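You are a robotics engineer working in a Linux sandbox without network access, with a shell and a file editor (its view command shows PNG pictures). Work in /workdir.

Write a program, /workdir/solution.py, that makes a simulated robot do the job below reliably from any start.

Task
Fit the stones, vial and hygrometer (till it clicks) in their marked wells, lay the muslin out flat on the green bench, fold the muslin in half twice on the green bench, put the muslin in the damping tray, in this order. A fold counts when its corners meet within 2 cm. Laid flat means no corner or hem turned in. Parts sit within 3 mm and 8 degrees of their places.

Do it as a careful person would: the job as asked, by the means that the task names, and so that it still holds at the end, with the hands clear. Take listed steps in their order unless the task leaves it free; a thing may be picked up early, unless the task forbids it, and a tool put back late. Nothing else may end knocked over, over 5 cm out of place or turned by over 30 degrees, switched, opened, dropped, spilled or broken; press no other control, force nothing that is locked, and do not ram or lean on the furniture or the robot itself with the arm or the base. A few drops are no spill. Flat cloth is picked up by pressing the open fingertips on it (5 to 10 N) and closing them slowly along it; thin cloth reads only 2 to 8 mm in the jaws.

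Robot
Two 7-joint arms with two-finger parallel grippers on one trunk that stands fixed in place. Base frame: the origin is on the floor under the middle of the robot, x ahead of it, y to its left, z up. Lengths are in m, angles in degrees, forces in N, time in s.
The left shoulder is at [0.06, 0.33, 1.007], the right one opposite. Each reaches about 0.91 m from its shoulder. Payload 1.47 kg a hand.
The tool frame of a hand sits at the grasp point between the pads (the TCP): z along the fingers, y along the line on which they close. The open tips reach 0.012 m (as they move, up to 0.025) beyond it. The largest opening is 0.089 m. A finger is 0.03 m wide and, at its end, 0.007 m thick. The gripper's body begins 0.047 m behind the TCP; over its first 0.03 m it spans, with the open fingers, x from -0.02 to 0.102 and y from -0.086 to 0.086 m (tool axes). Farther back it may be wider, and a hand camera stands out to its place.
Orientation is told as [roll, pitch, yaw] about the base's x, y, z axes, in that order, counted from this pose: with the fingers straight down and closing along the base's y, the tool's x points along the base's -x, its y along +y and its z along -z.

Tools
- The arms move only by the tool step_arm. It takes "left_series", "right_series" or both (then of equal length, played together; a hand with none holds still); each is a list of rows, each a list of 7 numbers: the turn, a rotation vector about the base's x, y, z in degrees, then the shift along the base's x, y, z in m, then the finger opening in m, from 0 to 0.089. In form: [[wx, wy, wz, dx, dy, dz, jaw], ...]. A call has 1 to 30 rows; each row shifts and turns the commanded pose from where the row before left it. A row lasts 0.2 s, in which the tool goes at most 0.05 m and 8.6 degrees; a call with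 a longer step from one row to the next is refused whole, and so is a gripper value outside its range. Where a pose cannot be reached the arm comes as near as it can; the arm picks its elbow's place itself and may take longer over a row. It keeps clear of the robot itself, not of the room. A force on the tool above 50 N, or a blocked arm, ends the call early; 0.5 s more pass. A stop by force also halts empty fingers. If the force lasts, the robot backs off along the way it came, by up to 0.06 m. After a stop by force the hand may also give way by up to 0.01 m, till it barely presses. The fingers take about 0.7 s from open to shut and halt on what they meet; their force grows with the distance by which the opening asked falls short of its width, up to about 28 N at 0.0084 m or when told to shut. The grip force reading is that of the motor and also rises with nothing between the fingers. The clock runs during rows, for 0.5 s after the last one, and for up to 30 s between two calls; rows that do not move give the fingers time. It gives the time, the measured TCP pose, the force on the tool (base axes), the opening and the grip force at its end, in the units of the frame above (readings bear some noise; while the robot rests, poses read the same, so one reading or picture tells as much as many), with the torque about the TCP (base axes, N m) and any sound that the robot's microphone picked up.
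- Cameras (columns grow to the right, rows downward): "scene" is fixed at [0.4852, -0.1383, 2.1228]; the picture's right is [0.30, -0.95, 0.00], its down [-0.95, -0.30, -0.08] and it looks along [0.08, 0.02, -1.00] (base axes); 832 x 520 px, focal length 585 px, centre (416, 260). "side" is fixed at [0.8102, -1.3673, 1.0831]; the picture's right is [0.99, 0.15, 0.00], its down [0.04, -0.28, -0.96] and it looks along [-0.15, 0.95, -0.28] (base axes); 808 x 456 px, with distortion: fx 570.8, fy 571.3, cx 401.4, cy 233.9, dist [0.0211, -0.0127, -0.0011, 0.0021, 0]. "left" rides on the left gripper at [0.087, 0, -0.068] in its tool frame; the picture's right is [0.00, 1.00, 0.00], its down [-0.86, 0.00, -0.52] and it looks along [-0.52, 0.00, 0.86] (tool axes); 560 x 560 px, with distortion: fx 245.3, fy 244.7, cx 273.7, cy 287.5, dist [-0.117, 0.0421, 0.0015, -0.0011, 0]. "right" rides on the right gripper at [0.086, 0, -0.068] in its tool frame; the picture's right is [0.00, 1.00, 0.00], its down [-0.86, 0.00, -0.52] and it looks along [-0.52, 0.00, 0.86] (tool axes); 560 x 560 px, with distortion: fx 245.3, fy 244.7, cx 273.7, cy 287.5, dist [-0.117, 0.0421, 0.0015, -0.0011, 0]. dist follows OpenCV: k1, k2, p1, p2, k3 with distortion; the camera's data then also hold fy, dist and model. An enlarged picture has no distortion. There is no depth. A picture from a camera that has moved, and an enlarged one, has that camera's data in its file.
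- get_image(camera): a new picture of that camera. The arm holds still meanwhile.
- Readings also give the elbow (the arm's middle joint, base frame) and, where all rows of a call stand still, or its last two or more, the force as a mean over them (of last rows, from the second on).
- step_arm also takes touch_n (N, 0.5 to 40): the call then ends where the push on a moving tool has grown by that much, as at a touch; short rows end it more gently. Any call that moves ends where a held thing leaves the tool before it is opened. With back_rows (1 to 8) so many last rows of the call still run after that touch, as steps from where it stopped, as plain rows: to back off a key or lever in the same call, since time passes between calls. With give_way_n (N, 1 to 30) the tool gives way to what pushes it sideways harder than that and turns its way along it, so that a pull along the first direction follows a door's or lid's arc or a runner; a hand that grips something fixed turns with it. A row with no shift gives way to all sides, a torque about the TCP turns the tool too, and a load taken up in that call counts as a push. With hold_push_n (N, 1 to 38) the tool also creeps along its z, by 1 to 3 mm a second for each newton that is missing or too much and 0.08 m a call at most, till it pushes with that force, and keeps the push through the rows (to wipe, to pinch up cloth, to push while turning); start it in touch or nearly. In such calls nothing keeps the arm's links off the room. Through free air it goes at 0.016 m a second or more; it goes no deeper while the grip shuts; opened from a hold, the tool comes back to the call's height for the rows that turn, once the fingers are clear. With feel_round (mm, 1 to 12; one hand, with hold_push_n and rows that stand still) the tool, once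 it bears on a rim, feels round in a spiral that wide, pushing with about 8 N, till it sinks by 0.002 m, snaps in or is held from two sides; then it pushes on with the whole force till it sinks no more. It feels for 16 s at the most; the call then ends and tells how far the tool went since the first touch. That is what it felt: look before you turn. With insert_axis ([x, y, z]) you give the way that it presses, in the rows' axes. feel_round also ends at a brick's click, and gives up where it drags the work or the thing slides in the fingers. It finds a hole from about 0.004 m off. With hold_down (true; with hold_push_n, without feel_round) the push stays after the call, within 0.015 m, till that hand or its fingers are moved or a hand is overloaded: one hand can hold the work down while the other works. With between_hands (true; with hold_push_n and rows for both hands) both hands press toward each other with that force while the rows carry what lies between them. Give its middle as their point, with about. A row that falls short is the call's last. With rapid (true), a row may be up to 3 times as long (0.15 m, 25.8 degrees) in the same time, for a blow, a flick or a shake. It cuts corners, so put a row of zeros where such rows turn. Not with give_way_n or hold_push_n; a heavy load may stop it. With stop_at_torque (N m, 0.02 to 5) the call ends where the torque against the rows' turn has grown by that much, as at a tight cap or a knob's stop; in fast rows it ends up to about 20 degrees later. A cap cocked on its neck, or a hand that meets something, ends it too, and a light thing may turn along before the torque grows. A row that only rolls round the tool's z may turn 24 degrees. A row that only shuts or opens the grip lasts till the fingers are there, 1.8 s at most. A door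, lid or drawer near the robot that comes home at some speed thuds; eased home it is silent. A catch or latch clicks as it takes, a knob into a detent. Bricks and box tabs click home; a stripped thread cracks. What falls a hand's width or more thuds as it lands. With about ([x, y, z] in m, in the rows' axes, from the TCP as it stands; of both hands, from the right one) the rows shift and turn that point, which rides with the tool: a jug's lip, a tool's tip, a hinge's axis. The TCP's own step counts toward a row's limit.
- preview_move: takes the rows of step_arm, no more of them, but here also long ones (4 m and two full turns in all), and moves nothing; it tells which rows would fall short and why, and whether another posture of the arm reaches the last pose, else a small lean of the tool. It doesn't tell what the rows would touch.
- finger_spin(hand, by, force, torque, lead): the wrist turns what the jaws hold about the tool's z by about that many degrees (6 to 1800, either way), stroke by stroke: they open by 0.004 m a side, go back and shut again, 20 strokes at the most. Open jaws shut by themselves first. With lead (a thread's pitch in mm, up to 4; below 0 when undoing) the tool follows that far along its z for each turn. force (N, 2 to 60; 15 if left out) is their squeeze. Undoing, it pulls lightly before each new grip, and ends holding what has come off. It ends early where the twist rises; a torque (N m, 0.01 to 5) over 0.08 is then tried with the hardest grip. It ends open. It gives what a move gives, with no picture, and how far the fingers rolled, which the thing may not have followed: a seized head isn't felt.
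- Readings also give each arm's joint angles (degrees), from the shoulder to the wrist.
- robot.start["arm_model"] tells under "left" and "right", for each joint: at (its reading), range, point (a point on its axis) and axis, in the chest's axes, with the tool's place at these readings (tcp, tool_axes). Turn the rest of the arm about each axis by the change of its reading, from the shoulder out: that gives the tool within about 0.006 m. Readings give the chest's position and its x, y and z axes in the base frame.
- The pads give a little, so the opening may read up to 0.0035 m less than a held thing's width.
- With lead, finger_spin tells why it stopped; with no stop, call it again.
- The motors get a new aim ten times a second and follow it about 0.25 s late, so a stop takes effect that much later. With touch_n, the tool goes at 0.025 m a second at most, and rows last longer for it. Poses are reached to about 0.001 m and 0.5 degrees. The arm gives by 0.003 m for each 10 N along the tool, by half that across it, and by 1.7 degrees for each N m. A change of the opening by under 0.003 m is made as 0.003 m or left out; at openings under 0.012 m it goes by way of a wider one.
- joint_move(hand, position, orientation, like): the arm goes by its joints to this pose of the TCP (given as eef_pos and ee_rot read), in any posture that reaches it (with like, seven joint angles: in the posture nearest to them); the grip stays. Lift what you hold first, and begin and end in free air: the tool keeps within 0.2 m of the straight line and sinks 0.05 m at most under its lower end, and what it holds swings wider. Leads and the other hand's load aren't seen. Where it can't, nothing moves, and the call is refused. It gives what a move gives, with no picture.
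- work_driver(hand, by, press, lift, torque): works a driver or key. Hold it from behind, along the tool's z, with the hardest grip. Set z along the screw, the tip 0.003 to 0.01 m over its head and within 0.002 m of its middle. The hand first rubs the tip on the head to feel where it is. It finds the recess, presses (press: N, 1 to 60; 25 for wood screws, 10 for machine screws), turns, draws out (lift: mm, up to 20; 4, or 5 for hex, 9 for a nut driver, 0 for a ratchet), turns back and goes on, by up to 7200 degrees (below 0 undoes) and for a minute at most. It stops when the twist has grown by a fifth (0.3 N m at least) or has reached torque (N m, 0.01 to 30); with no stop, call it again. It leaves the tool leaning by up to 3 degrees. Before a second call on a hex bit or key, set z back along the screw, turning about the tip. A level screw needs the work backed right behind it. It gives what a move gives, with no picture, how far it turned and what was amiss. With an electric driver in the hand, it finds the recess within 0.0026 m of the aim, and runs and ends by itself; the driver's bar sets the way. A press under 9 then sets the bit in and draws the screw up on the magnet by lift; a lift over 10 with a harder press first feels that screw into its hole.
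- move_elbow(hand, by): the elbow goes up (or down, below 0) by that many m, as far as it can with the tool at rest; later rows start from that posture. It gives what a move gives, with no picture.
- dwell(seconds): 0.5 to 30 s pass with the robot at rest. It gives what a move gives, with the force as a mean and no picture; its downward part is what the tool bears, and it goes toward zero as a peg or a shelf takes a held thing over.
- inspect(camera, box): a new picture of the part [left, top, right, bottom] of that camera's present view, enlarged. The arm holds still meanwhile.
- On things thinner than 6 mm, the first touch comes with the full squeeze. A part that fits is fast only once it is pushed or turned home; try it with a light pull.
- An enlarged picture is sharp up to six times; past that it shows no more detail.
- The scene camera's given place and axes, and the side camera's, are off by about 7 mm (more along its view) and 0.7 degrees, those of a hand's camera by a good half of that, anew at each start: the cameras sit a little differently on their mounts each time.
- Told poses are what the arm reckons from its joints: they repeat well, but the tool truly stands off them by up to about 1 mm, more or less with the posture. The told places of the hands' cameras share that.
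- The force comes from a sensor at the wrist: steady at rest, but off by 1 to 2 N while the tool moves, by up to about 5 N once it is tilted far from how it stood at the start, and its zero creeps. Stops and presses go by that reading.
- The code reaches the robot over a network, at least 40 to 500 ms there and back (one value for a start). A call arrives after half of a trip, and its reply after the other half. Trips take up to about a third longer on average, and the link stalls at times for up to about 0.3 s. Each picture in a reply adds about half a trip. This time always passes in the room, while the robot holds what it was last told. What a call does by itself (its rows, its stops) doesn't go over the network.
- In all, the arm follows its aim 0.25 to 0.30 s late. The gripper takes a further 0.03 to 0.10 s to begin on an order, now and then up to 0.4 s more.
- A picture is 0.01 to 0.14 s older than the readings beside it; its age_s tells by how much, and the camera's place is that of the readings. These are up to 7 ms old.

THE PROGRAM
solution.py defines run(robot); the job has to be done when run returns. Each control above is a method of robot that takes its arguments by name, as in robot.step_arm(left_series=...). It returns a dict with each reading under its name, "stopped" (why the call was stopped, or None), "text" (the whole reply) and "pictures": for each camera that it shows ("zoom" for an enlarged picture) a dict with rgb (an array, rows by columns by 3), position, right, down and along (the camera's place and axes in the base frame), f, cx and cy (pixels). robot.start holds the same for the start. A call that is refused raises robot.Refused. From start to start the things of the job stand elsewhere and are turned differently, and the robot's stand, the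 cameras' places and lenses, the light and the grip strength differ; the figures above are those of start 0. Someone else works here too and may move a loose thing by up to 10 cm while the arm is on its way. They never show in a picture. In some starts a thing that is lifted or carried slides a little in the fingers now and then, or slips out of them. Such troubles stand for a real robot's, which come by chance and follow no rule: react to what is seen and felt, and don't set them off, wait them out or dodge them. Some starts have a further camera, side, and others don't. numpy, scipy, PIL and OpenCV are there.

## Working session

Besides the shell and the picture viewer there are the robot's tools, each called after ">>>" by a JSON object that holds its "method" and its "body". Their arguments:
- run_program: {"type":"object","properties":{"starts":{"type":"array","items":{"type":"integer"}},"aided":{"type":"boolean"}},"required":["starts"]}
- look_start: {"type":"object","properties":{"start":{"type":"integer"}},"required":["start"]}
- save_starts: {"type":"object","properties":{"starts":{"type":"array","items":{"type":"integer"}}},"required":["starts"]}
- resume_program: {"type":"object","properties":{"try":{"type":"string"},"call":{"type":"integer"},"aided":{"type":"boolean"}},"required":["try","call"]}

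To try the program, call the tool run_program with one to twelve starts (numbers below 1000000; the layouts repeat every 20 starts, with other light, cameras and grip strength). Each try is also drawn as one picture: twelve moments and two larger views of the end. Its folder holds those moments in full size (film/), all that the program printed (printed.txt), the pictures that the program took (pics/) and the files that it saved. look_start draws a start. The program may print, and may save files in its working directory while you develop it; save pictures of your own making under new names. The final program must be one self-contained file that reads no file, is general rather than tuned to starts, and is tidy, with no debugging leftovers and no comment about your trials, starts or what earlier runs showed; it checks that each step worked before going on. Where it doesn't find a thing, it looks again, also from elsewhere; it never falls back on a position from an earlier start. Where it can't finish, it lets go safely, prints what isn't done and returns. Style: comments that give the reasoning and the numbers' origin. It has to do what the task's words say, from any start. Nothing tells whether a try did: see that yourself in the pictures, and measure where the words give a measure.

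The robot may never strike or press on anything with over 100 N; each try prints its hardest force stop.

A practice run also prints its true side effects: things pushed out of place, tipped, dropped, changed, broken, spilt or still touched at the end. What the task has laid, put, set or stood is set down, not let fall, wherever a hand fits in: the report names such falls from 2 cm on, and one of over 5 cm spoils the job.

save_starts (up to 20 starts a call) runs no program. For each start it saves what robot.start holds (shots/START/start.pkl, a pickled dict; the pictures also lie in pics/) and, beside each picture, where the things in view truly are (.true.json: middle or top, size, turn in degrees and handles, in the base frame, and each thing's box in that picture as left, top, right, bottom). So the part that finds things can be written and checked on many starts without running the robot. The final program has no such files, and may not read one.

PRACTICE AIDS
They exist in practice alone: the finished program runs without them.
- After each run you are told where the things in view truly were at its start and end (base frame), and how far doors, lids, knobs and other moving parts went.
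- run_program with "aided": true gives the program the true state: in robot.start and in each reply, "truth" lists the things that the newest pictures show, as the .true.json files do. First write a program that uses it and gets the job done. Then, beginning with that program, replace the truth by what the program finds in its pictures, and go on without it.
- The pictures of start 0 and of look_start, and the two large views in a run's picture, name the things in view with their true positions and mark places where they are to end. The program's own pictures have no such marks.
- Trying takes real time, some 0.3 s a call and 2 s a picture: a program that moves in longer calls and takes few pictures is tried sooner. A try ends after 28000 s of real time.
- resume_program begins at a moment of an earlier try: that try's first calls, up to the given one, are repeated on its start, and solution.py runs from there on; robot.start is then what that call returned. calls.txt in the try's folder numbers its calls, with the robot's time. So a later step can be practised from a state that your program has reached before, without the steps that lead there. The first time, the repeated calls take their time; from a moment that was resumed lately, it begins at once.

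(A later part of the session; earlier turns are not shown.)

>>> {"method": "run_program", "body": {"starts": [21,22,24,25,34,38], "aided": true}}

```text
start 21: the program crashed; ended at 230 s after 193 calls; force stops 0; side effects: none; picture: runs/011_start21/film.png
truly, at the start (base frame, m): damping tray middle [0.417, -0.452, 0.745], turned -1.0 degrees; clay stone middle [0.361, -0.561, 0.749], turned 179.0 degrees; clay stone middle [0.362, -0.493, 0.749], turned 179.0 degrees; clay stone middle [0.363, -0.425, 0.749], turned 179.0 degrees; water vial middle [0.472, -0.453, 0.774], turned 179.0 degrees; hygrometer middle [0.471, -0.553, 0.748], turned -1.0 degrees; muslin middle [0.603, 0.324, 0.752], its own corners [[0.617, 0.384, 0.731], [0.698, 0.327, 0.743], [0.575, 0.279, 0.753], [0.521, 0.374, 0.731]], 16% lying open; green bench top [0.58, -0.18, 0.73], turned -90.0 degrees; damper top [0.417, -0.495, 0.737], turned -1.0 degrees
truly, at the end (base frame, m): damping tray middle [0.417, -0.452, 0.745], turned -1.0 degrees; clay stone middle [0.361, -0.561, 0.749], turned 179.0 degrees; clay stone middle [0.416, -0.422, 0.749], turned 180.0 degrees; clay stone middle [0.324, -0.32, 0.749], turned 179.0 degrees; water vial middle [0.472, -0.453, 0.774], turned 179.0 degrees; hygrometer middle [0.471, -0.553, 0.748], turned -1.0 degrees; muslin middle [0.603, 0.324, 0.752], its own corners [[0.617, 0.384, 0.731], [0.698, 0.327, 0.743], [0.575, 0.279, 0.753], [0.521, 0.374, 0.731]], 16% lying open; green bench top [0.58, -0.18, 0.73], turned -90.0 degrees; damper top [0.417, -0.495, 0.737], turned -1.0 degrees; filter flannel middle [0.675, -0.653, 0.75], its own corners [[0.663, -0.658, 0.731], [0.598, -0.74, 0.74], [0.628, -0.741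, 0.771], [0.797, -0.591, 0.731]], 26% lying open
Traceback (most recent call last):
  File "solution.py", line 843, in run
    Fitter(place).run()
    ~~~~~~~~~~~~~~~~~^^
  File "solution.py", line 836, in run
    self.fit(part, well)
    ~~~~~~~~^^^^^^^^^^^^
  File "solution.py", line 832, in fit
    raise Failed(f'the {part.name} would not go into its well')
<run_path>.Failed: the stone would not go into its well

start 22: the program crashed; ended at 472 s after 432 calls; force stops 0; side effects: none; picture: runs/011_start22/film.png
truly, at the start (base frame, m): damping tray middle [0.374, -0.443, 0.745], turned -172.0 degrees; clay stone middle [0.414, -0.327, 0.749], turned 8.0 degrees; clay stone middle [0.423, -0.394, 0.749], turned 8.0 degrees; clay stone middle [0.432, -0.461, 0.749], turned 8.0 degrees; water vial middle [0.319, -0.45, 0.774], turned 8.0 degrees; hygrometer middle [0.306, -0.351, 0.748], turned -172.0 degrees; muslin middle [0.534, 0.27, 0.747], its own corners [[0.589, 0.259, 0.731], [0.632, 0.229, 0.74], [0.479, 0.326, 0.746], [0.42, 0.321, 0.731]], 23% lying open; green bench top [0.58, -0.18, 0.73], turned -90.0 degrees; damper top [0.368, -0.4, 0.737], turned -172.0 degrees
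truly, at the end (base frame, m): damping tray middle [0.374, -0.443, 0.745], turned -172.0 degrees; clay stone middle [0.399, -0.571, 0.749], turned 8.0 degrees; clay stone middle [0.442, -0.567, 0.749], turned 2.0 degrees; clay stone middle [0.486, -0.561, 0.749], turned 9.0 degrees; water vial middle [0.356, -0.577, 0.774], turned -2.0 degrees; hygrometer middle [0.378, -0.472, 0.748], turned -171.0 degrees; muslin middle [0.534, 0.27, 0.747], its own corners [[0.589, 0.259, 0.731], [0.632, 0.229, 0.74], [0.479, 0.326, 0.746], [0.42, 0.321, 0.731]], 23% lying open; green bench top [0.58, -0.18, 0.73], turned -90.0 degrees; damper top [0.368, -0.4, 0.737], turned -172.0 degrees; filter flannel middle [0.675, -0.653, 0.75], its own corners [[0.663, -0.658, 0.731], [0.598, -0.74, 0.74], [0.628, -0.741, 0.771], [0.797, -0.591, 0.731]], 26% lying open
Traceback (most recent call last):
  File "solution.py", line 843, in run
    Fitter(place).run()
    ~~~~~~~~~~~~~~~~~^^
  File "solution.py", line 836, in run
    self.fit(part, well)
    ~~~~~~~~^^^^^^^^^^^^
  File "solution.py", line 832, in fit
    raise Failed(f'the {part.name} would not go into its well')
<run_path>.Failed: the hygrometer would not go into its well

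start 24: the program crashed; ended at 249 s after 194 calls; force stops 0; side effects: none; picture: runs/011_start24/film.png
truly, at the start (base frame, m): damping tray middle [0.398, -0.531, 0.745], turned -9.0 degrees; clay stone middle [0.327, -0.631, 0.749], turned 171.0 degrees; clay stone middle [0.338, -0.564, 0.749], turned 171.0 degrees; clay stone middle [0.348, -0.497, 0.749], turned 171.0 degrees; water vial middle [0.453, -0.539, 0.774], turned 171.0 degrees; hygrometer middle [0.438, -0.638, 0.748], turned -9.0 degrees; muslin middle [0.543, 0.252, 0.755], its own corners [[0.557, 0.299, 0.731], [0.63, 0.301, 0.748], [0.492, 0.199, 0.755], [0.406, 0.273, 0.731]], 15% lying open; green bench top [0.63, -0.23, 0.73], turned -90.0 degrees; damper top [0.392, -0.573, 0.737], turned -9.0 degrees
truly, at the end (base frame, m): damping tray middle [0.398, -0.531, 0.745], turned -9.0 degrees; clay stone middle [0.327, -0.631, 0.749], turned 171.0 degrees; clay stone middle [0.404, -0.5, 0.749], turned 172.0 degrees; clay stone middle [0.323, -0.387, 0.749], turned 171.0 degrees; water vial middle [0.453, -0.539, 0.774], turned 171.0 degrees; hygrometer middle [0.438, -0.638, 0.748], turned -9.0 degrees; muslin middle [0.543, 0.252, 0.755], its own corners [[0.557, 0.299, 0.731], [0.63, 0.301, 0.748], [0.492, 0.199, 0.755], [0.406, 0.273, 0.731]], 15% lying open; green bench top [0.63, -0.23, 0.73], turned -90.0 degrees; damper top [0.392, -0.573, 0.737], turned -9.0 degrees; yoke bar middle [0.475, -0.475, 0.562], turned 90.0 degrees; fittings board middle [0.56, -0.475, 0.556], turned 90.0 degrees; filter flannel middle [0.725, -0.703, 0.75], its own corners [[0.713, -0.708, 0.731], [0.648, -0.79, 0.74], [0.678, -0.791, 0.771], [0.847, -0.641, 0.731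]], 26% lying open; roller gear middle [0.48, -0.455, 0.398], turned -65.0 degrees; white tip stand middle [0.785, -0.455, 0.568], turned 90.0 degrees
Traceback (most recent call last):
  File "solution.py", line 843, in run
    Fitter(place).run()
    ~~~~~~~~~~~~~~~~~^^
  File "solution.py", line 836, in run
    self.fit(part, well)
    ~~~~~~~~^^^^^^^^^^^^
  File "solution.py", line 832, in fit
    raise Failed(f'the {part.name} would not go into its well')
<run_path>.Failed: the stone would not go into its well

start 25: the program crashed; ended at 339 s after 329 calls; force stops 0; side effects: none; picture: runs/011_start25/film.png
truly, at the start (base frame, m): damping tray middle [0.411, -0.387, 0.745], turned -176.0 degrees; clay stone middle [0.459, -0.274, 0.749], turned 4.0 degrees; clay stone middle [0.463, -0.342, 0.749], turned 4.0 degrees; clay stone middle [0.467, -0.41, 0.749], turned 4.0 degrees; water vial middle [0.356, -0.391, 0.774], turned 4.0 degrees; hygrometer middle [0.35, -0.291, 0.748], turned -176.0 degrees; muslin middle [0.573, 0.356, 0.751], its own corners [[0.574, 0.389, 0.734], [0.631, 0.44, 0.75], [0.501, 0.337, 0.741], [0.445, 0.294, 0.732]], 19% lying open; green bench top [0.58, -0.13, 0.73], turned -90.0 degrees; damper top [0.408, -0.344, 0.737], turned -176.0 degrees; filter flannel middle [0.675, -0.603, 0.75], its own corners [[0.663, -0.608, 0.731], [0.598, -0.69, 0.74], [0.628, -0.691, 0.771], [0.797, -0.541, 0.731]], 26% lying open
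truly, at the end (base frame, m): damping tray middle [0.411, -0.387, 0.745], turned -176.0 degrees; clay stone middle [0.427, -0.517, 0.749], turned 4.0 degrees; clay stone middle [0.471, -0.515, 0.749], turned 4.0 degrees; clay stone middle [0.515, -0.512, 0.749], turned 4.0 degrees; water vial middle [0.385, -0.52, 0.774], turned -4.0 degrees; hygrometer middle [0.411, -0.415, 0.748], turned -177.0 degrees; muslin middle [0.573, 0.356, 0.751], its own corners [[0.574, 0.389, 0.734], [0.631, 0.44, 0.75], [0.501, 0.337, 0.741], [0.445, 0.294, 0.732]], 19% lying open; green bench top [0.58, -0.13, 0.73], turned -90.0 degrees; damper top [0.408, -0.344, 0.737], turned -176.0 degrees; filter flannel middle [0.675, -0.603, 0.75], its own corners [[0.663, -0.608, 0.731], [0.598, -0.69, 0.74], [0.628, -0.691, 0.771], [0.797, -0.541, 0.731]], 26% lying open
Traceback (most recent call last):
  File "solution.py", line 843, in run
    Fitter(place).run()
    ~~~~~~~~~~~~~~~~~^^
  File "solution.py", line 836, in run
    self.fit(part, well)
    ~~~~~~~~^^^^^^^^^^^^
  File "solution.py", line 832, in fit
    raise Failed(f'the {part.name} would not go into its well')
<run_path>.Failed: the hygrometer would not go into its well

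start 34: the program crashed; ended at 480 s after 385 calls; force stops 0; side effects: none; picture: runs/011_start34/film.png
truly, at the start (base frame, m): damping tray middle [0.369, -0.479, 0.745], turned -168.0 degrees; clay stone middle [0.399, -0.36, 0.749], turned 12.0 degrees; clay stone middle [0.414, -0.426, 0.749], turned 12.0 degrees; clay stone middle [0.428, -0.493, 0.749], turned 12.0 degrees; water vial middle [0.315, -0.491, 0.774], turned 12.0 degrees; hygrometer middle [0.294, -0.393, 0.748], turned -168.0 degrees; muslin middle [0.623, 0.28, 0.749], its own corners [[0.653, 0.292, 0.731], [0.725, 0.307, 0.743], [0.57, 0.294, 0.754], [0.515, 0.328, 0.731]], 20% lying open; green bench top [0.58, -0.23, 0.73], turned -90.0 degrees; damper top [0.36, -0.437, 0.737], turned -168.0 degrees; filter flannel middle [0.675, -0.703, 0.75], its own corners [[0.663, -0.708, 0.731], [0.598, -0.79, 0.74], [0.628, -0.791, 0.771], [0.797, -0.641, 0.731]], 26% lying open
truly, at the end (base frame, m): damping tray middle [0.369, -0.479, 0.745], turned -168.0 degrees; clay stone middle [0.405, -0.606, 0.749], turned 13.0 degrees; clay stone middle [0.448, -0.596, 0.749], turned 14.0 degrees; clay stone middle [0.491, -0.587, 0.749], turned 13.0 degrees; water vial middle [0.363, -0.614, 0.774], turned 3.0 degrees; hygrometer middle [0.38, -0.506, 0.748], turned -161.0 degrees; muslin middle [0.623, 0.28, 0.749], its own corners [[0.653, 0.292, 0.731], [0.725, 0.307, 0.743], [0.57, 0.294, 0.754], [0.515, 0.328, 0.731]], 20% lying open; green bench top [0.58, -0.23, 0.73], turned -90.0 degrees; damper top [0.36, -0.437, 0.737], turned -168.0 degrees; filter flannel middle [0.675, -0.703, 0.75], its own corners [[0.663, -0.708, 0.731], [0.598, -0.79, 0.74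], [0.628, -0.791, 0.771], [0.797, -0.641, 0.731]], 26% lying open
Traceback (most recent call last):
  File "solution.py", line 843, in run
    Fitter(place).run()
    ~~~~~~~~~~~~~~~~~^^
  File "solution.py", line 836, in run
    self.fit(part, well)
    ~~~~~~~~^^^^^^^^^^^^
  File "solution.py", line 832, in fit
    raise Failed(f'the {part.name} would not go into its well')
<run_path>.Failed: the hygrometer would not go into its well

start 38: the program crashed; ended at 515 s after 397 calls; force stops 0; side effects: none; picture: runs/011_start38/film.png
truly, at the start (base frame, m): damping tray middle [0.449, -0.397, 0.745], turned 159.0 degrees; clay stone middle [0.54, -0.314, 0.749], turned -21.0 degrees; clay stone middle [0.515, -0.378, 0.749], turned -21.0 degrees; clay stone middle [0.491, -0.441, 0.749], turned -21.0 degrees; water vial middle [0.398, -0.377, 0.774], turned -21.0 degrees; hygrometer middle [0.433, -0.284, 0.748], turned 159.0 degrees; muslin middle [0.539, 0.19, 0.753], its own corners [[0.557, 0.221, 0.733], [0.633, 0.226, 0.763], [0.509, 0.154, 0.758], [0.401, 0.141, 0.731]], 17% lying open; green bench top [0.58, -0.23, 0.73], turned -90.0 degrees; damper top [0.464, -0.357, 0.737], turned 159.0 degrees; filter flannel middle [0.675, -0.703, 0.75], its own corners [[0.663, -0.708, 0.731], [0.598, -0.79, 0.74], [0.628, -0.791, 0.771], [0.798, -0.641, 0.731]], 26% lying open
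truly, at the end (base frame, m): damping tray middle [0.449, -0.397, 0.745], turned 159.0 degrees; clay stone middle [0.409, -0.522, 0.749], turned -21.0 degrees; clay stone middle [0.45, -0.538, 0.749], turned -21.0 degrees; clay stone middle [0.492, -0.554, 0.749], turned -22.0 degrees; water vial middle [0.369, -0.506, 0.774], turned -12.0 degrees; hygrometer middle [0.438, -0.424, 0.748], turned 159.0 degrees; muslin middle [0.539, 0.19, 0.753], its own corners [[0.557, 0.221, 0.733], [0.633, 0.226, 0.763], [0.509, 0.154, 0.758], [0.401, 0.141, 0.731]], 17% lying open; green bench top [0.58, -0.23, 0.73], turned -90.0 degrees; damper top [0.464, -0.357, 0.737], turned 159.0 degrees; filter flannel middle [0.675, -0.703, 0.75], its own corners [[0.663, -0.708, 0.731], [0.598, -0.79, 0.74], [0.628, -0.791, 0.771], [0.798, -0.641, 0.731]], 26% lying open; white tip stand middle [0.735, -0.455, 0.568], turned 90.0 degrees
Traceback (most recent call last):
  File "solution.py", line 843, in run
    Fitter(place).run()
    ~~~~~~~~~~~~~~~~~^^
  File "solution.py", line 836, in run
    self.fit(part, well)
    ~~~~~~~~^^^^^^^^^^^^
  File "solution.py", line 832, in fit
    raise Failed(f'the {part.name} would not go into its well')
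<run_path>.Failed: the hygrometer would not go into its well
```

```bash
cd /workdir; for s in 21 22 25 38; do echo == $s; grep -E "near|SLID|LOST|RETRY|resid|^touch|TEXT" runs/011_start$s/log.txt | sed -E 's/ t [0-9.]+ .*//; s/   near //' | tr '\n' ' ' | sed 's/RETRY/\n RETRY/g; s/drag/drag/g' | cut -c1-420 | head -11; echo; done
```

```text
== 21
   TEXT ["left joints allow a turn about the tool's z of: [60.0, -360.0]", "right joints allow a turn about the tool's z of: [60.0, -360.0]"]    TEXT ["left joints allow a turn about the tool's z of: [160.0, -280.0]", "right joints allow a turn about the tool's z of: [300.0, -110.0]"]    TEXT ["left joints allow a turn about the tool's z of: [160.0, -270.0]", "right joints allow a turn about the tool's z of: [280.0, 
 RETRY stone    TEXT ["right joints allow a turn about the tool's z of: [240.0, -230.0]"]    TEXT ["right joints allow a turn about the tool's z of: [230.0, -210.0]"] [([-0.5, -0.6], 0.2, -0.3)]    TEXT ["right joints allow a turn about the tool's z of: [230.0, -210.0]"]    TEXT ["right joints allow a turn about the tool's z of: [230.0, -210.0]"]    TEXT ["right joints allow a turn about the tool's z of: [230.0, -210
 RETRY stone    TEXT ["right joints allow a turn about the tool's z of: [240.0, -230.0]"]    TEXT ["right joints allow a turn about the tool's z of: [230.0, -210.0]"] [([-0.8, -0.5], 0.3, -0.3)]    TEXT ["right joints allow a turn about the tool's z of: [180.0, -210.0]"]    TEXT ["right joints allow a turn about the tool's z of: [180.0, -210.0]"]    TEXT ["right joints allow a turn about the tool's z of: [180.0, -210
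 RETRY stone    TEXT ["right joints allow a turn about the tool's z of: [240.0, -230.0]"]    TEXT ["right joints allow a turn about the tool's z of: [230.0, -210.0]"] [([-0.5, -0.6], 0.2, -0.3)]    TEXT ["right joints allow a turn about the tool's z of: [230.0, -210.0]"]    TEXT ["right joints allow a turn about the tool's z of: [230.0, -210.0]"]    TEXT ["right joints allow a turn about the tool's z of: [230.0, -210
 RETRY stone    TEXT ["right joints allow a turn about the tool's z of: [240.0, -230.0]"]    TEXT ["right joints allow a turn about the tool's z of: [230.0, -210.0]"] [([-0.7, -0.6], 0.2, -0.3)]    TEXT ["right joints allow a turn about the tool's z of: [230.0, -210.0]"]    TEXT ["right joints allow a turn about the tool's z of: [230.0, -210.0]"]    TEXT ["right joints allow a turn about the tool's z of: [230.0, -210
 RETRY stone    TEXT ["right joints allow a turn about the tool's z of: [240.0, -230.0]"]    TEXT ["right joints allow a turn about the tool's z of: [230.0, -210.0]"] [([-0.9, -0.8], 0.2, -0.3)]    TEXT ["right joints allow a turn about the tool's z of: [230.0, -210.0]"]    TEXT ["right joints allow a turn about the tool's z of: [230.0, -210.0]"]    TEXT ["right joints allow a turn about the tool's z of: [230.0, -210
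 RETRY stone 

== 22
   TEXT ["left joints allow a turn about the tool's z of: [0.0, -360.0]", "right joints allow a turn about the tool's z of: [360.0, -60.0]"]    TEXT ["left joints allow a turn about the tool's z of: [160.0, -280.0]", "right joints allow a turn about the tool's z of: [270.0, -160.0]"]    TEXT ["left joints allow a turn about the tool's z of: [180.0, -180.0]", "right joints allow a turn about the tool's z of: [170.0, -
 RETRY stone    TEXT ["right joints allow a turn about the tool's z of: [280.0, -180.0]"]    TEXT ["right joints allow a turn about the tool's z of: [200.0, -190.0]"] [([-1.0, -1.5], 0.2, -0.3)]    TEXT ["right joints allow a turn about the tool's z of: [200.0, -190.0]"]    TEXT ["right joints allow a turn about the tool's z of: [200.0, -190.0]"]    TEXT ["right joints allow a turn about the tool's z of: [200.0, -190
 RETRY stone    TEXT ["right joints allow a turn about the tool's z of: [280.0, -180.0]"]    TEXT ["right joints allow a turn about the tool's z of: [200.0, -190.0]"] [([-1.0, -1.8], 0.2, -0.3)]    TEXT ["right joints allow a turn about the tool's z of: [200.0, -190.0]"]    TEXT ["right joints allow a turn about the tool's z of: [200.0, -190.0]"]    TEXT ["right joints allow a turn about the tool's z of: [200.0, -190
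 RETRY stone    TEXT ["right joints allow a turn about the tool's z of: [280.0, -180.0]"]    TEXT ["right joints allow a turn about the tool's z of: [200.0, -190.0]"] [([-1.4, -1.6], 0.2, -0.3)]    TEXT ["right joints allow a turn about the tool's z of: [200.0, -190.0]"]    TEXT ["right joints allow a turn about the tool's z of: [200.0, -190.0]"]    TEXT ["right joints allow a turn about the tool's z of: [200.0, -190
 RETRY stone    TEXT ["right joints allow a turn about the tool's z of: [280.0, -180.0]"]    TEXT ["right joints allow a turn about the tool's z of: [200.0, -190.0]"] [([-1.1, -1.4], 0.2, -0.3)]    TEXT ["right joints allow a turn about the tool's z of: [200.0, -190.0]"]    TEXT ["right joints allow a turn about the tool's z of: [200.0, -190.0]"]    TEXT ["right joints allow a turn about the tool's z of: [200.0, -190
 RETRY hygrometer    TEXT ["right joints allow a turn about the tool's z of: [280.0, -180.0]"]    TEXT ["right joints allow a turn about the tool's z of: [200.0, -240.0]"]    TEXT ["right joints allow a turn about the tool's z of: [200.0, -150.0]"] [([-0.4, -0.2], 0.3, 0.8)]    TEXT ["right joints allow a turn about the tool's z of: [200.0, -150.0]"]    TEXT ["right joints allow a turn about the tool's z of: [200.0, 
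 RETRY hygrometer    TEXT ["right joints allow a turn about the tool's z of: [280.0, -180.0]"]    TEXT ["right joints allow a turn about the tool's z of: [190.0, -240.0]"]    TEXT ["right joints allow a turn about the tool's z of: [200.0, -140.0]"] [([-0.6, -0.4], 0.3, 0.8)]    TEXT ["right joints allow a turn about the tool's z of: [200.0, -140.0]"]    TEXT ["right joints allow a turn about the tool's z of: [200.0, 
 RETRY hygrometer    TEXT ["right joints allow a turn about the tool's z of: [280.0, -180.0]"]    TEXT ["right joints allow a turn about the tool's z of: [180.0, -240.0]"]    TEXT ["right joints allow a turn about the tool's z of: [200.0, -140.0]"] [([-0.8, -1.0], 0.4, 0.8)]    TEXT ["right joints allow a turn about the tool's z of: [200.0, -140.0]"]    TEXT ["right joints allow a turn about the tool's z of: [200.0, 
 RETRY hygrometer    TEXT ["right joints allow a turn about the tool's z of: [280.0, -180.0]"]    TEXT ["right joints allow a turn about the tool's z of: [180.0, -240.0]"]    TEXT ["right joints allow a turn about the tool's z of: [210.0, -140.0]"] [([-0.8, -0.2], 0.3, 0.8)]    TEXT ["right joints allow a turn about the tool's z of: [210.0, -140.0]"]    TEXT ["right joints allow a turn about the tool's z of: [210.0, 
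 RETRY hygrometer    TEXT ["right joints allow a turn about the tool's z of: [280.0, -180.0]"]    TEXT ["right joints allow a turn about the tool's z of: [210.0, -140.0]"] [([0.3, -2.7], 0.3, 0.8)]    TEXT ["right joints allow a turn about the tool's z of: [210.0, -140.0]"]    TEXT ["right joints allow a turn about the tool's z of: [210.0, -140.0]"]    TEXT ["right joints allow a turn about the tool's z of: [210.0, -
 RETRY hygrometer 

== 25
   TEXT ["left joints allow a turn about the tool's z of: [60.0, -360.0]", "right joints allow a turn about the tool's z of: [350.0, -60.0]"]    TEXT ["left joints allow a turn about the tool's z of: [160.0, -270.0]", "right joints allow a turn about the tool's z of: [270.0, -160.0]"]    TEXT ["left joints allow a turn about the tool's z of: [180.0, -180.0]", "right joints allow a turn about the tool's z of: [170.0, 
 RETRY stone    TEXT ["right joints allow a turn about the tool's z of: [260.0, -200.0]"]    TEXT ["right joints allow a turn about the tool's z of: [190.0, -200.0]"] [([-1.2, -0.1], 0.2, -0.3)]    TEXT ["right joints allow a turn about the tool's z of: [190.0, -200.0]"]    TEXT ["right joints allow a turn about the tool's z of: [190.0, -200.0]"]    TEXT ["right joints allow a turn about the tool's z of: [190.0, -200
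 RETRY hygrometer    TEXT ["right joints allow a turn about the tool's z of: [260.0, -200.0]"]    TEXT ["right joints allow a turn about the tool's z of: [230.0, -260.0]"]    TEXT ["right joints allow a turn about the tool's z of: [190.0, -150.0]"] [([0.0, 1.1], 0.3, 0.8)]    TEXT ["right joints allow a turn about the tool's z of: [190.0, -150.0]"]    TEXT ["right joints allow a turn about the tool's z of: [190.0, -1
 RETRY hygrometer    TEXT ["right joints allow a turn about the tool's z of: [260.0, -200.0]"]    TEXT ["right joints allow a turn about the tool's z of: [230.0, -260.0]"]    TEXT ["right joints allow a turn about the tool's z of: [190.0, -160.0]"] [([0.0, 1.5], 0.3, 0.8)]    TEXT ["right joints allow a turn about the tool's z of: [190.0, -160.0]"]    TEXT ["right joints allow a turn about the tool's z of: [190.0, -1
 RETRY hygrometer    TEXT ["right joints allow a turn about the tool's z of: [260.0, -200.0]"]    TEXT ["right joints allow a turn about the tool's z of: [230.0, -260.0]"]    TEXT ["right joints allow a turn about the tool's z of: [190.0, -150.0]"] [([0.3, 0.8], 0.3, 0.8)]    TEXT ["right joints allow a turn about the tool's z of: [190.0, -150.0]"]    TEXT ["right joints allow a turn about the tool's z of: [190.0, -1
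 RETRY hygrometer    TEXT ["right joints allow a turn about the tool's z of: [260.0, -200.0]"]    TEXT ["right joints allow a turn about the tool's z of: [230.0, -260.0]"]    TEXT ["right joints allow a turn about the tool's z of: [190.0, -160.0]"] [([0.1, 0.5], 0.3, 0.7)]    TEXT ["right joints allow a turn about the tool's z of: [190.0, -160.0]"]    TEXT ["right joints allow a turn about the tool's z of: [190.0, -1
 RETRY hygrometer    TEXT ["right joints allow a turn about the tool's z of: [260.0, -200.0]"]    TEXT ["right joints allow a turn about the tool's z of: [230.0, -260.0]"]    TEXT ["right joints allow a turn about the tool's z of: [190.0, -150.0]"] [([-0.2, 1.1], 0.3, 0.7)]    TEXT ["right joints allow a turn about the tool's z of: [190.0, -150.0]"]    TEXT ["right joints allow a turn about the tool's z of: [190.0, -
 RETRY hygrometer 

== 38
   TEXT ["left joints allow a turn about the tool's z of: [0.0, -360.0]", "right joints allow a turn about the tool's z of: [60.0, -360.0]"]    TEXT ["left joints allow a turn about the tool's z of: [160.0, -290.0]", "right joints allow a turn about the tool's z of: [300.0, -120.0]"]    TEXT ["left joints allow a turn about the tool's z of: [160.0, -280.0]", "right joints allow a turn about the tool's z of: [280.0, -
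 RETRY vial    TEXT ["right joints allow a turn about the tool's z of: [230.0, -230.0]"]    TEXT ["right joints allow a turn about the tool's z of: [170.0, -180.0]"] [([-1.5, -0.1], 0.1, -0.0)]    TEXT ["right joints allow a turn about the tool's z of: [170.0, -180.0]"]    TEXT ["right joints allow a turn about the tool's z of: [170.0, -180.0]"]    TEXT ["right joints allow a turn about the tool's z of: [170.0, -180.
 RETRY vial    TEXT ["right joints allow a turn about the tool's z of: [230.0, -230.0]"]    TEXT ["right joints allow a turn about the tool's z of: [170.0, -180.0]"] [([-1.1, -0.4], 0.1, 0.0)]    TEXT ["right joints allow a turn about the tool's z of: [170.0, -180.0]"]    TEXT ["right joints allow a turn about the tool's z of: [170.0, -180.0]"]    TEXT ["right joints allow a turn about the tool's z of: [170.0, -180.0
 RETRY vial    TEXT ["right joints allow a turn about the tool's z of: [230.0, -230.0]"]    TEXT ["right joints allow a turn about the tool's z of: [170.0, -180.0]"] [([-1.6, -0.2], 0.0, -0.0)]    TEXT ["right joints allow a turn about the tool's z of: [170.0, -180.0]"]    TEXT ["right joints allow a turn about the tool's z of: [170.0, -180.0]"]    TEXT ["right joints allow a turn about the tool's z of: [170.0, -180.
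 RETRY hygrometer    TEXT ["right joints allow a turn about the tool's z of: [230.0, -230.0]"]    TEXT ["right joints allow a turn about the tool's z of: [190.0, -260.0]"]    TEXT ["right joints allow a turn about the tool's z of: [160.0, -180.0]"] [([-0.6, -0.5], 0.3, 0.8)]    TEXT ["right joints allow a turn about the tool's z of: [160.0, -180.0]"]    TEXT ["right joints allow a turn about the tool's z of: [170.0, 
 RETRY hygrometer    TEXT ["right joints allow a turn about the tool's z of: [230.0, -230.0]"]    TEXT ["right joints allow a turn about the tool's z of: [190.0, -260.0]"]    TEXT ["right joints allow a turn about the tool's z of: [160.0, -180.0]"] [([-0.7, -0.5], 0.2, 0.7)]    TEXT ["right joints allow a turn about the tool's z of: [160.0, -180.0]"]    TEXT ["right joints allow a turn about the tool's z of: [160.0, 
 RETRY hygrometer    TEXT ["right joints allow a turn about the tool's z of: [230.0, -230.0]"]    TEXT ["right joints allow a turn about the tool's z of: [170.0, -180.0]"] [([0.7, -2.8], 0.2, 0.7)]    TEXT ["right joints allow a turn about the tool's z of: [160.0, -180.0]"]    TEXT ["right joints allow a turn about the tool's z of: [160.0, -180.0]"]    TEXT ["right joints allow a turn about the tool's z of: [170.0, -
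 RETRY hygrometer    TEXT ["right joints allow a turn about the tool's z of: [230.0, -230.0]"]    TEXT ["right joints allow a turn about the tool's z of: [160.0, -180.0]"] [([-0.0, 0.1], 0.2, 0.7)]    TEXT ["right joints allow a turn about the tool's z of: [160.0, -180.0]"]    TEXT ["right joints allow a turn about the tool's z of: [160.0, -180.0]"]    TEXT ["right joints allow a turn about the tool's z of: [170.0, -
 RETRY hygrometer    TEXT ["right joints allow a turn about the tool's z of: [230.0, -230.0]"]    TEXT ["right joints allow a turn about the tool's z of: [170.0, -180.0]"] [([-0.3, -0.3], 0.2, 0.7)]    TEXT ["right joints allow a turn about the tool's z of: [170.0, -180.0]"]    TEXT ["right joints allow a turn about the tool's z of: [170.0, -180.0]"]    TEXT ["right joints allow a turn about the tool's z of: [170.0, 
 RETRY hygrometer 
```

```bash
cd /workdir; ls; ls src dev runs | head -120; wc -l src/*.py dev/*.py
```

```text
dev
pics
runs
shots
solution.py
src
start0
v
dev:
base.py
cam.py
cloth1.py
log.py
mont.py
run.py
t1.py
t10.py
t11.py
t12.py
t13.py
t2.py
t3.py
t4.py
t5.py
t6.py
t7.py
t8.py
t9.py

runs:
002_start0
003_start0
004_start0
005_start1
005_start10
005_start11
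005_start15
005_start7
005_start8
006_start0
006_start1
006_start2
006_start3
006_start4
006_start5
006_start6
006_start7
007_start2
008_start2
009_start1
009_start12
009_start3
009_start9
010_start13
010_start14
010_start16
010_start17
010_start2
010_start4
010_start5
010_start6
011_start21
011_start22
011_start24
011_start25
011_start34
011_start38

src:
a_arms.py
b_eyes.py
c_tray.py
d_parts.py
e_bench.py
f_fit.py
  220 src/a_arms.py
  180 src/b_eyes.py
  139 src/c_tray.py
   42 src/d_parts.py
   95 src/e_bench.py
  154 src/f_fit.py
  115 dev/base.py
   47 dev/cam.py
  196 dev/cloth1.py
    6 dev/log.py
   12 dev/mont.py
    8 dev/run.py
   14 dev/t1.py
   13 dev/t10.py
   12 dev/t11.py
   18 dev/t12.py
   16 dev/t13.py
   17 dev/t2.py
   12 dev/t3.py
   14 dev/t4.py
   27 dev/t5.py
   36 dev/t6.py
   32 dev/t7.py
   20 dev/t8.py
    7 dev/t9.py
 1452 total
```

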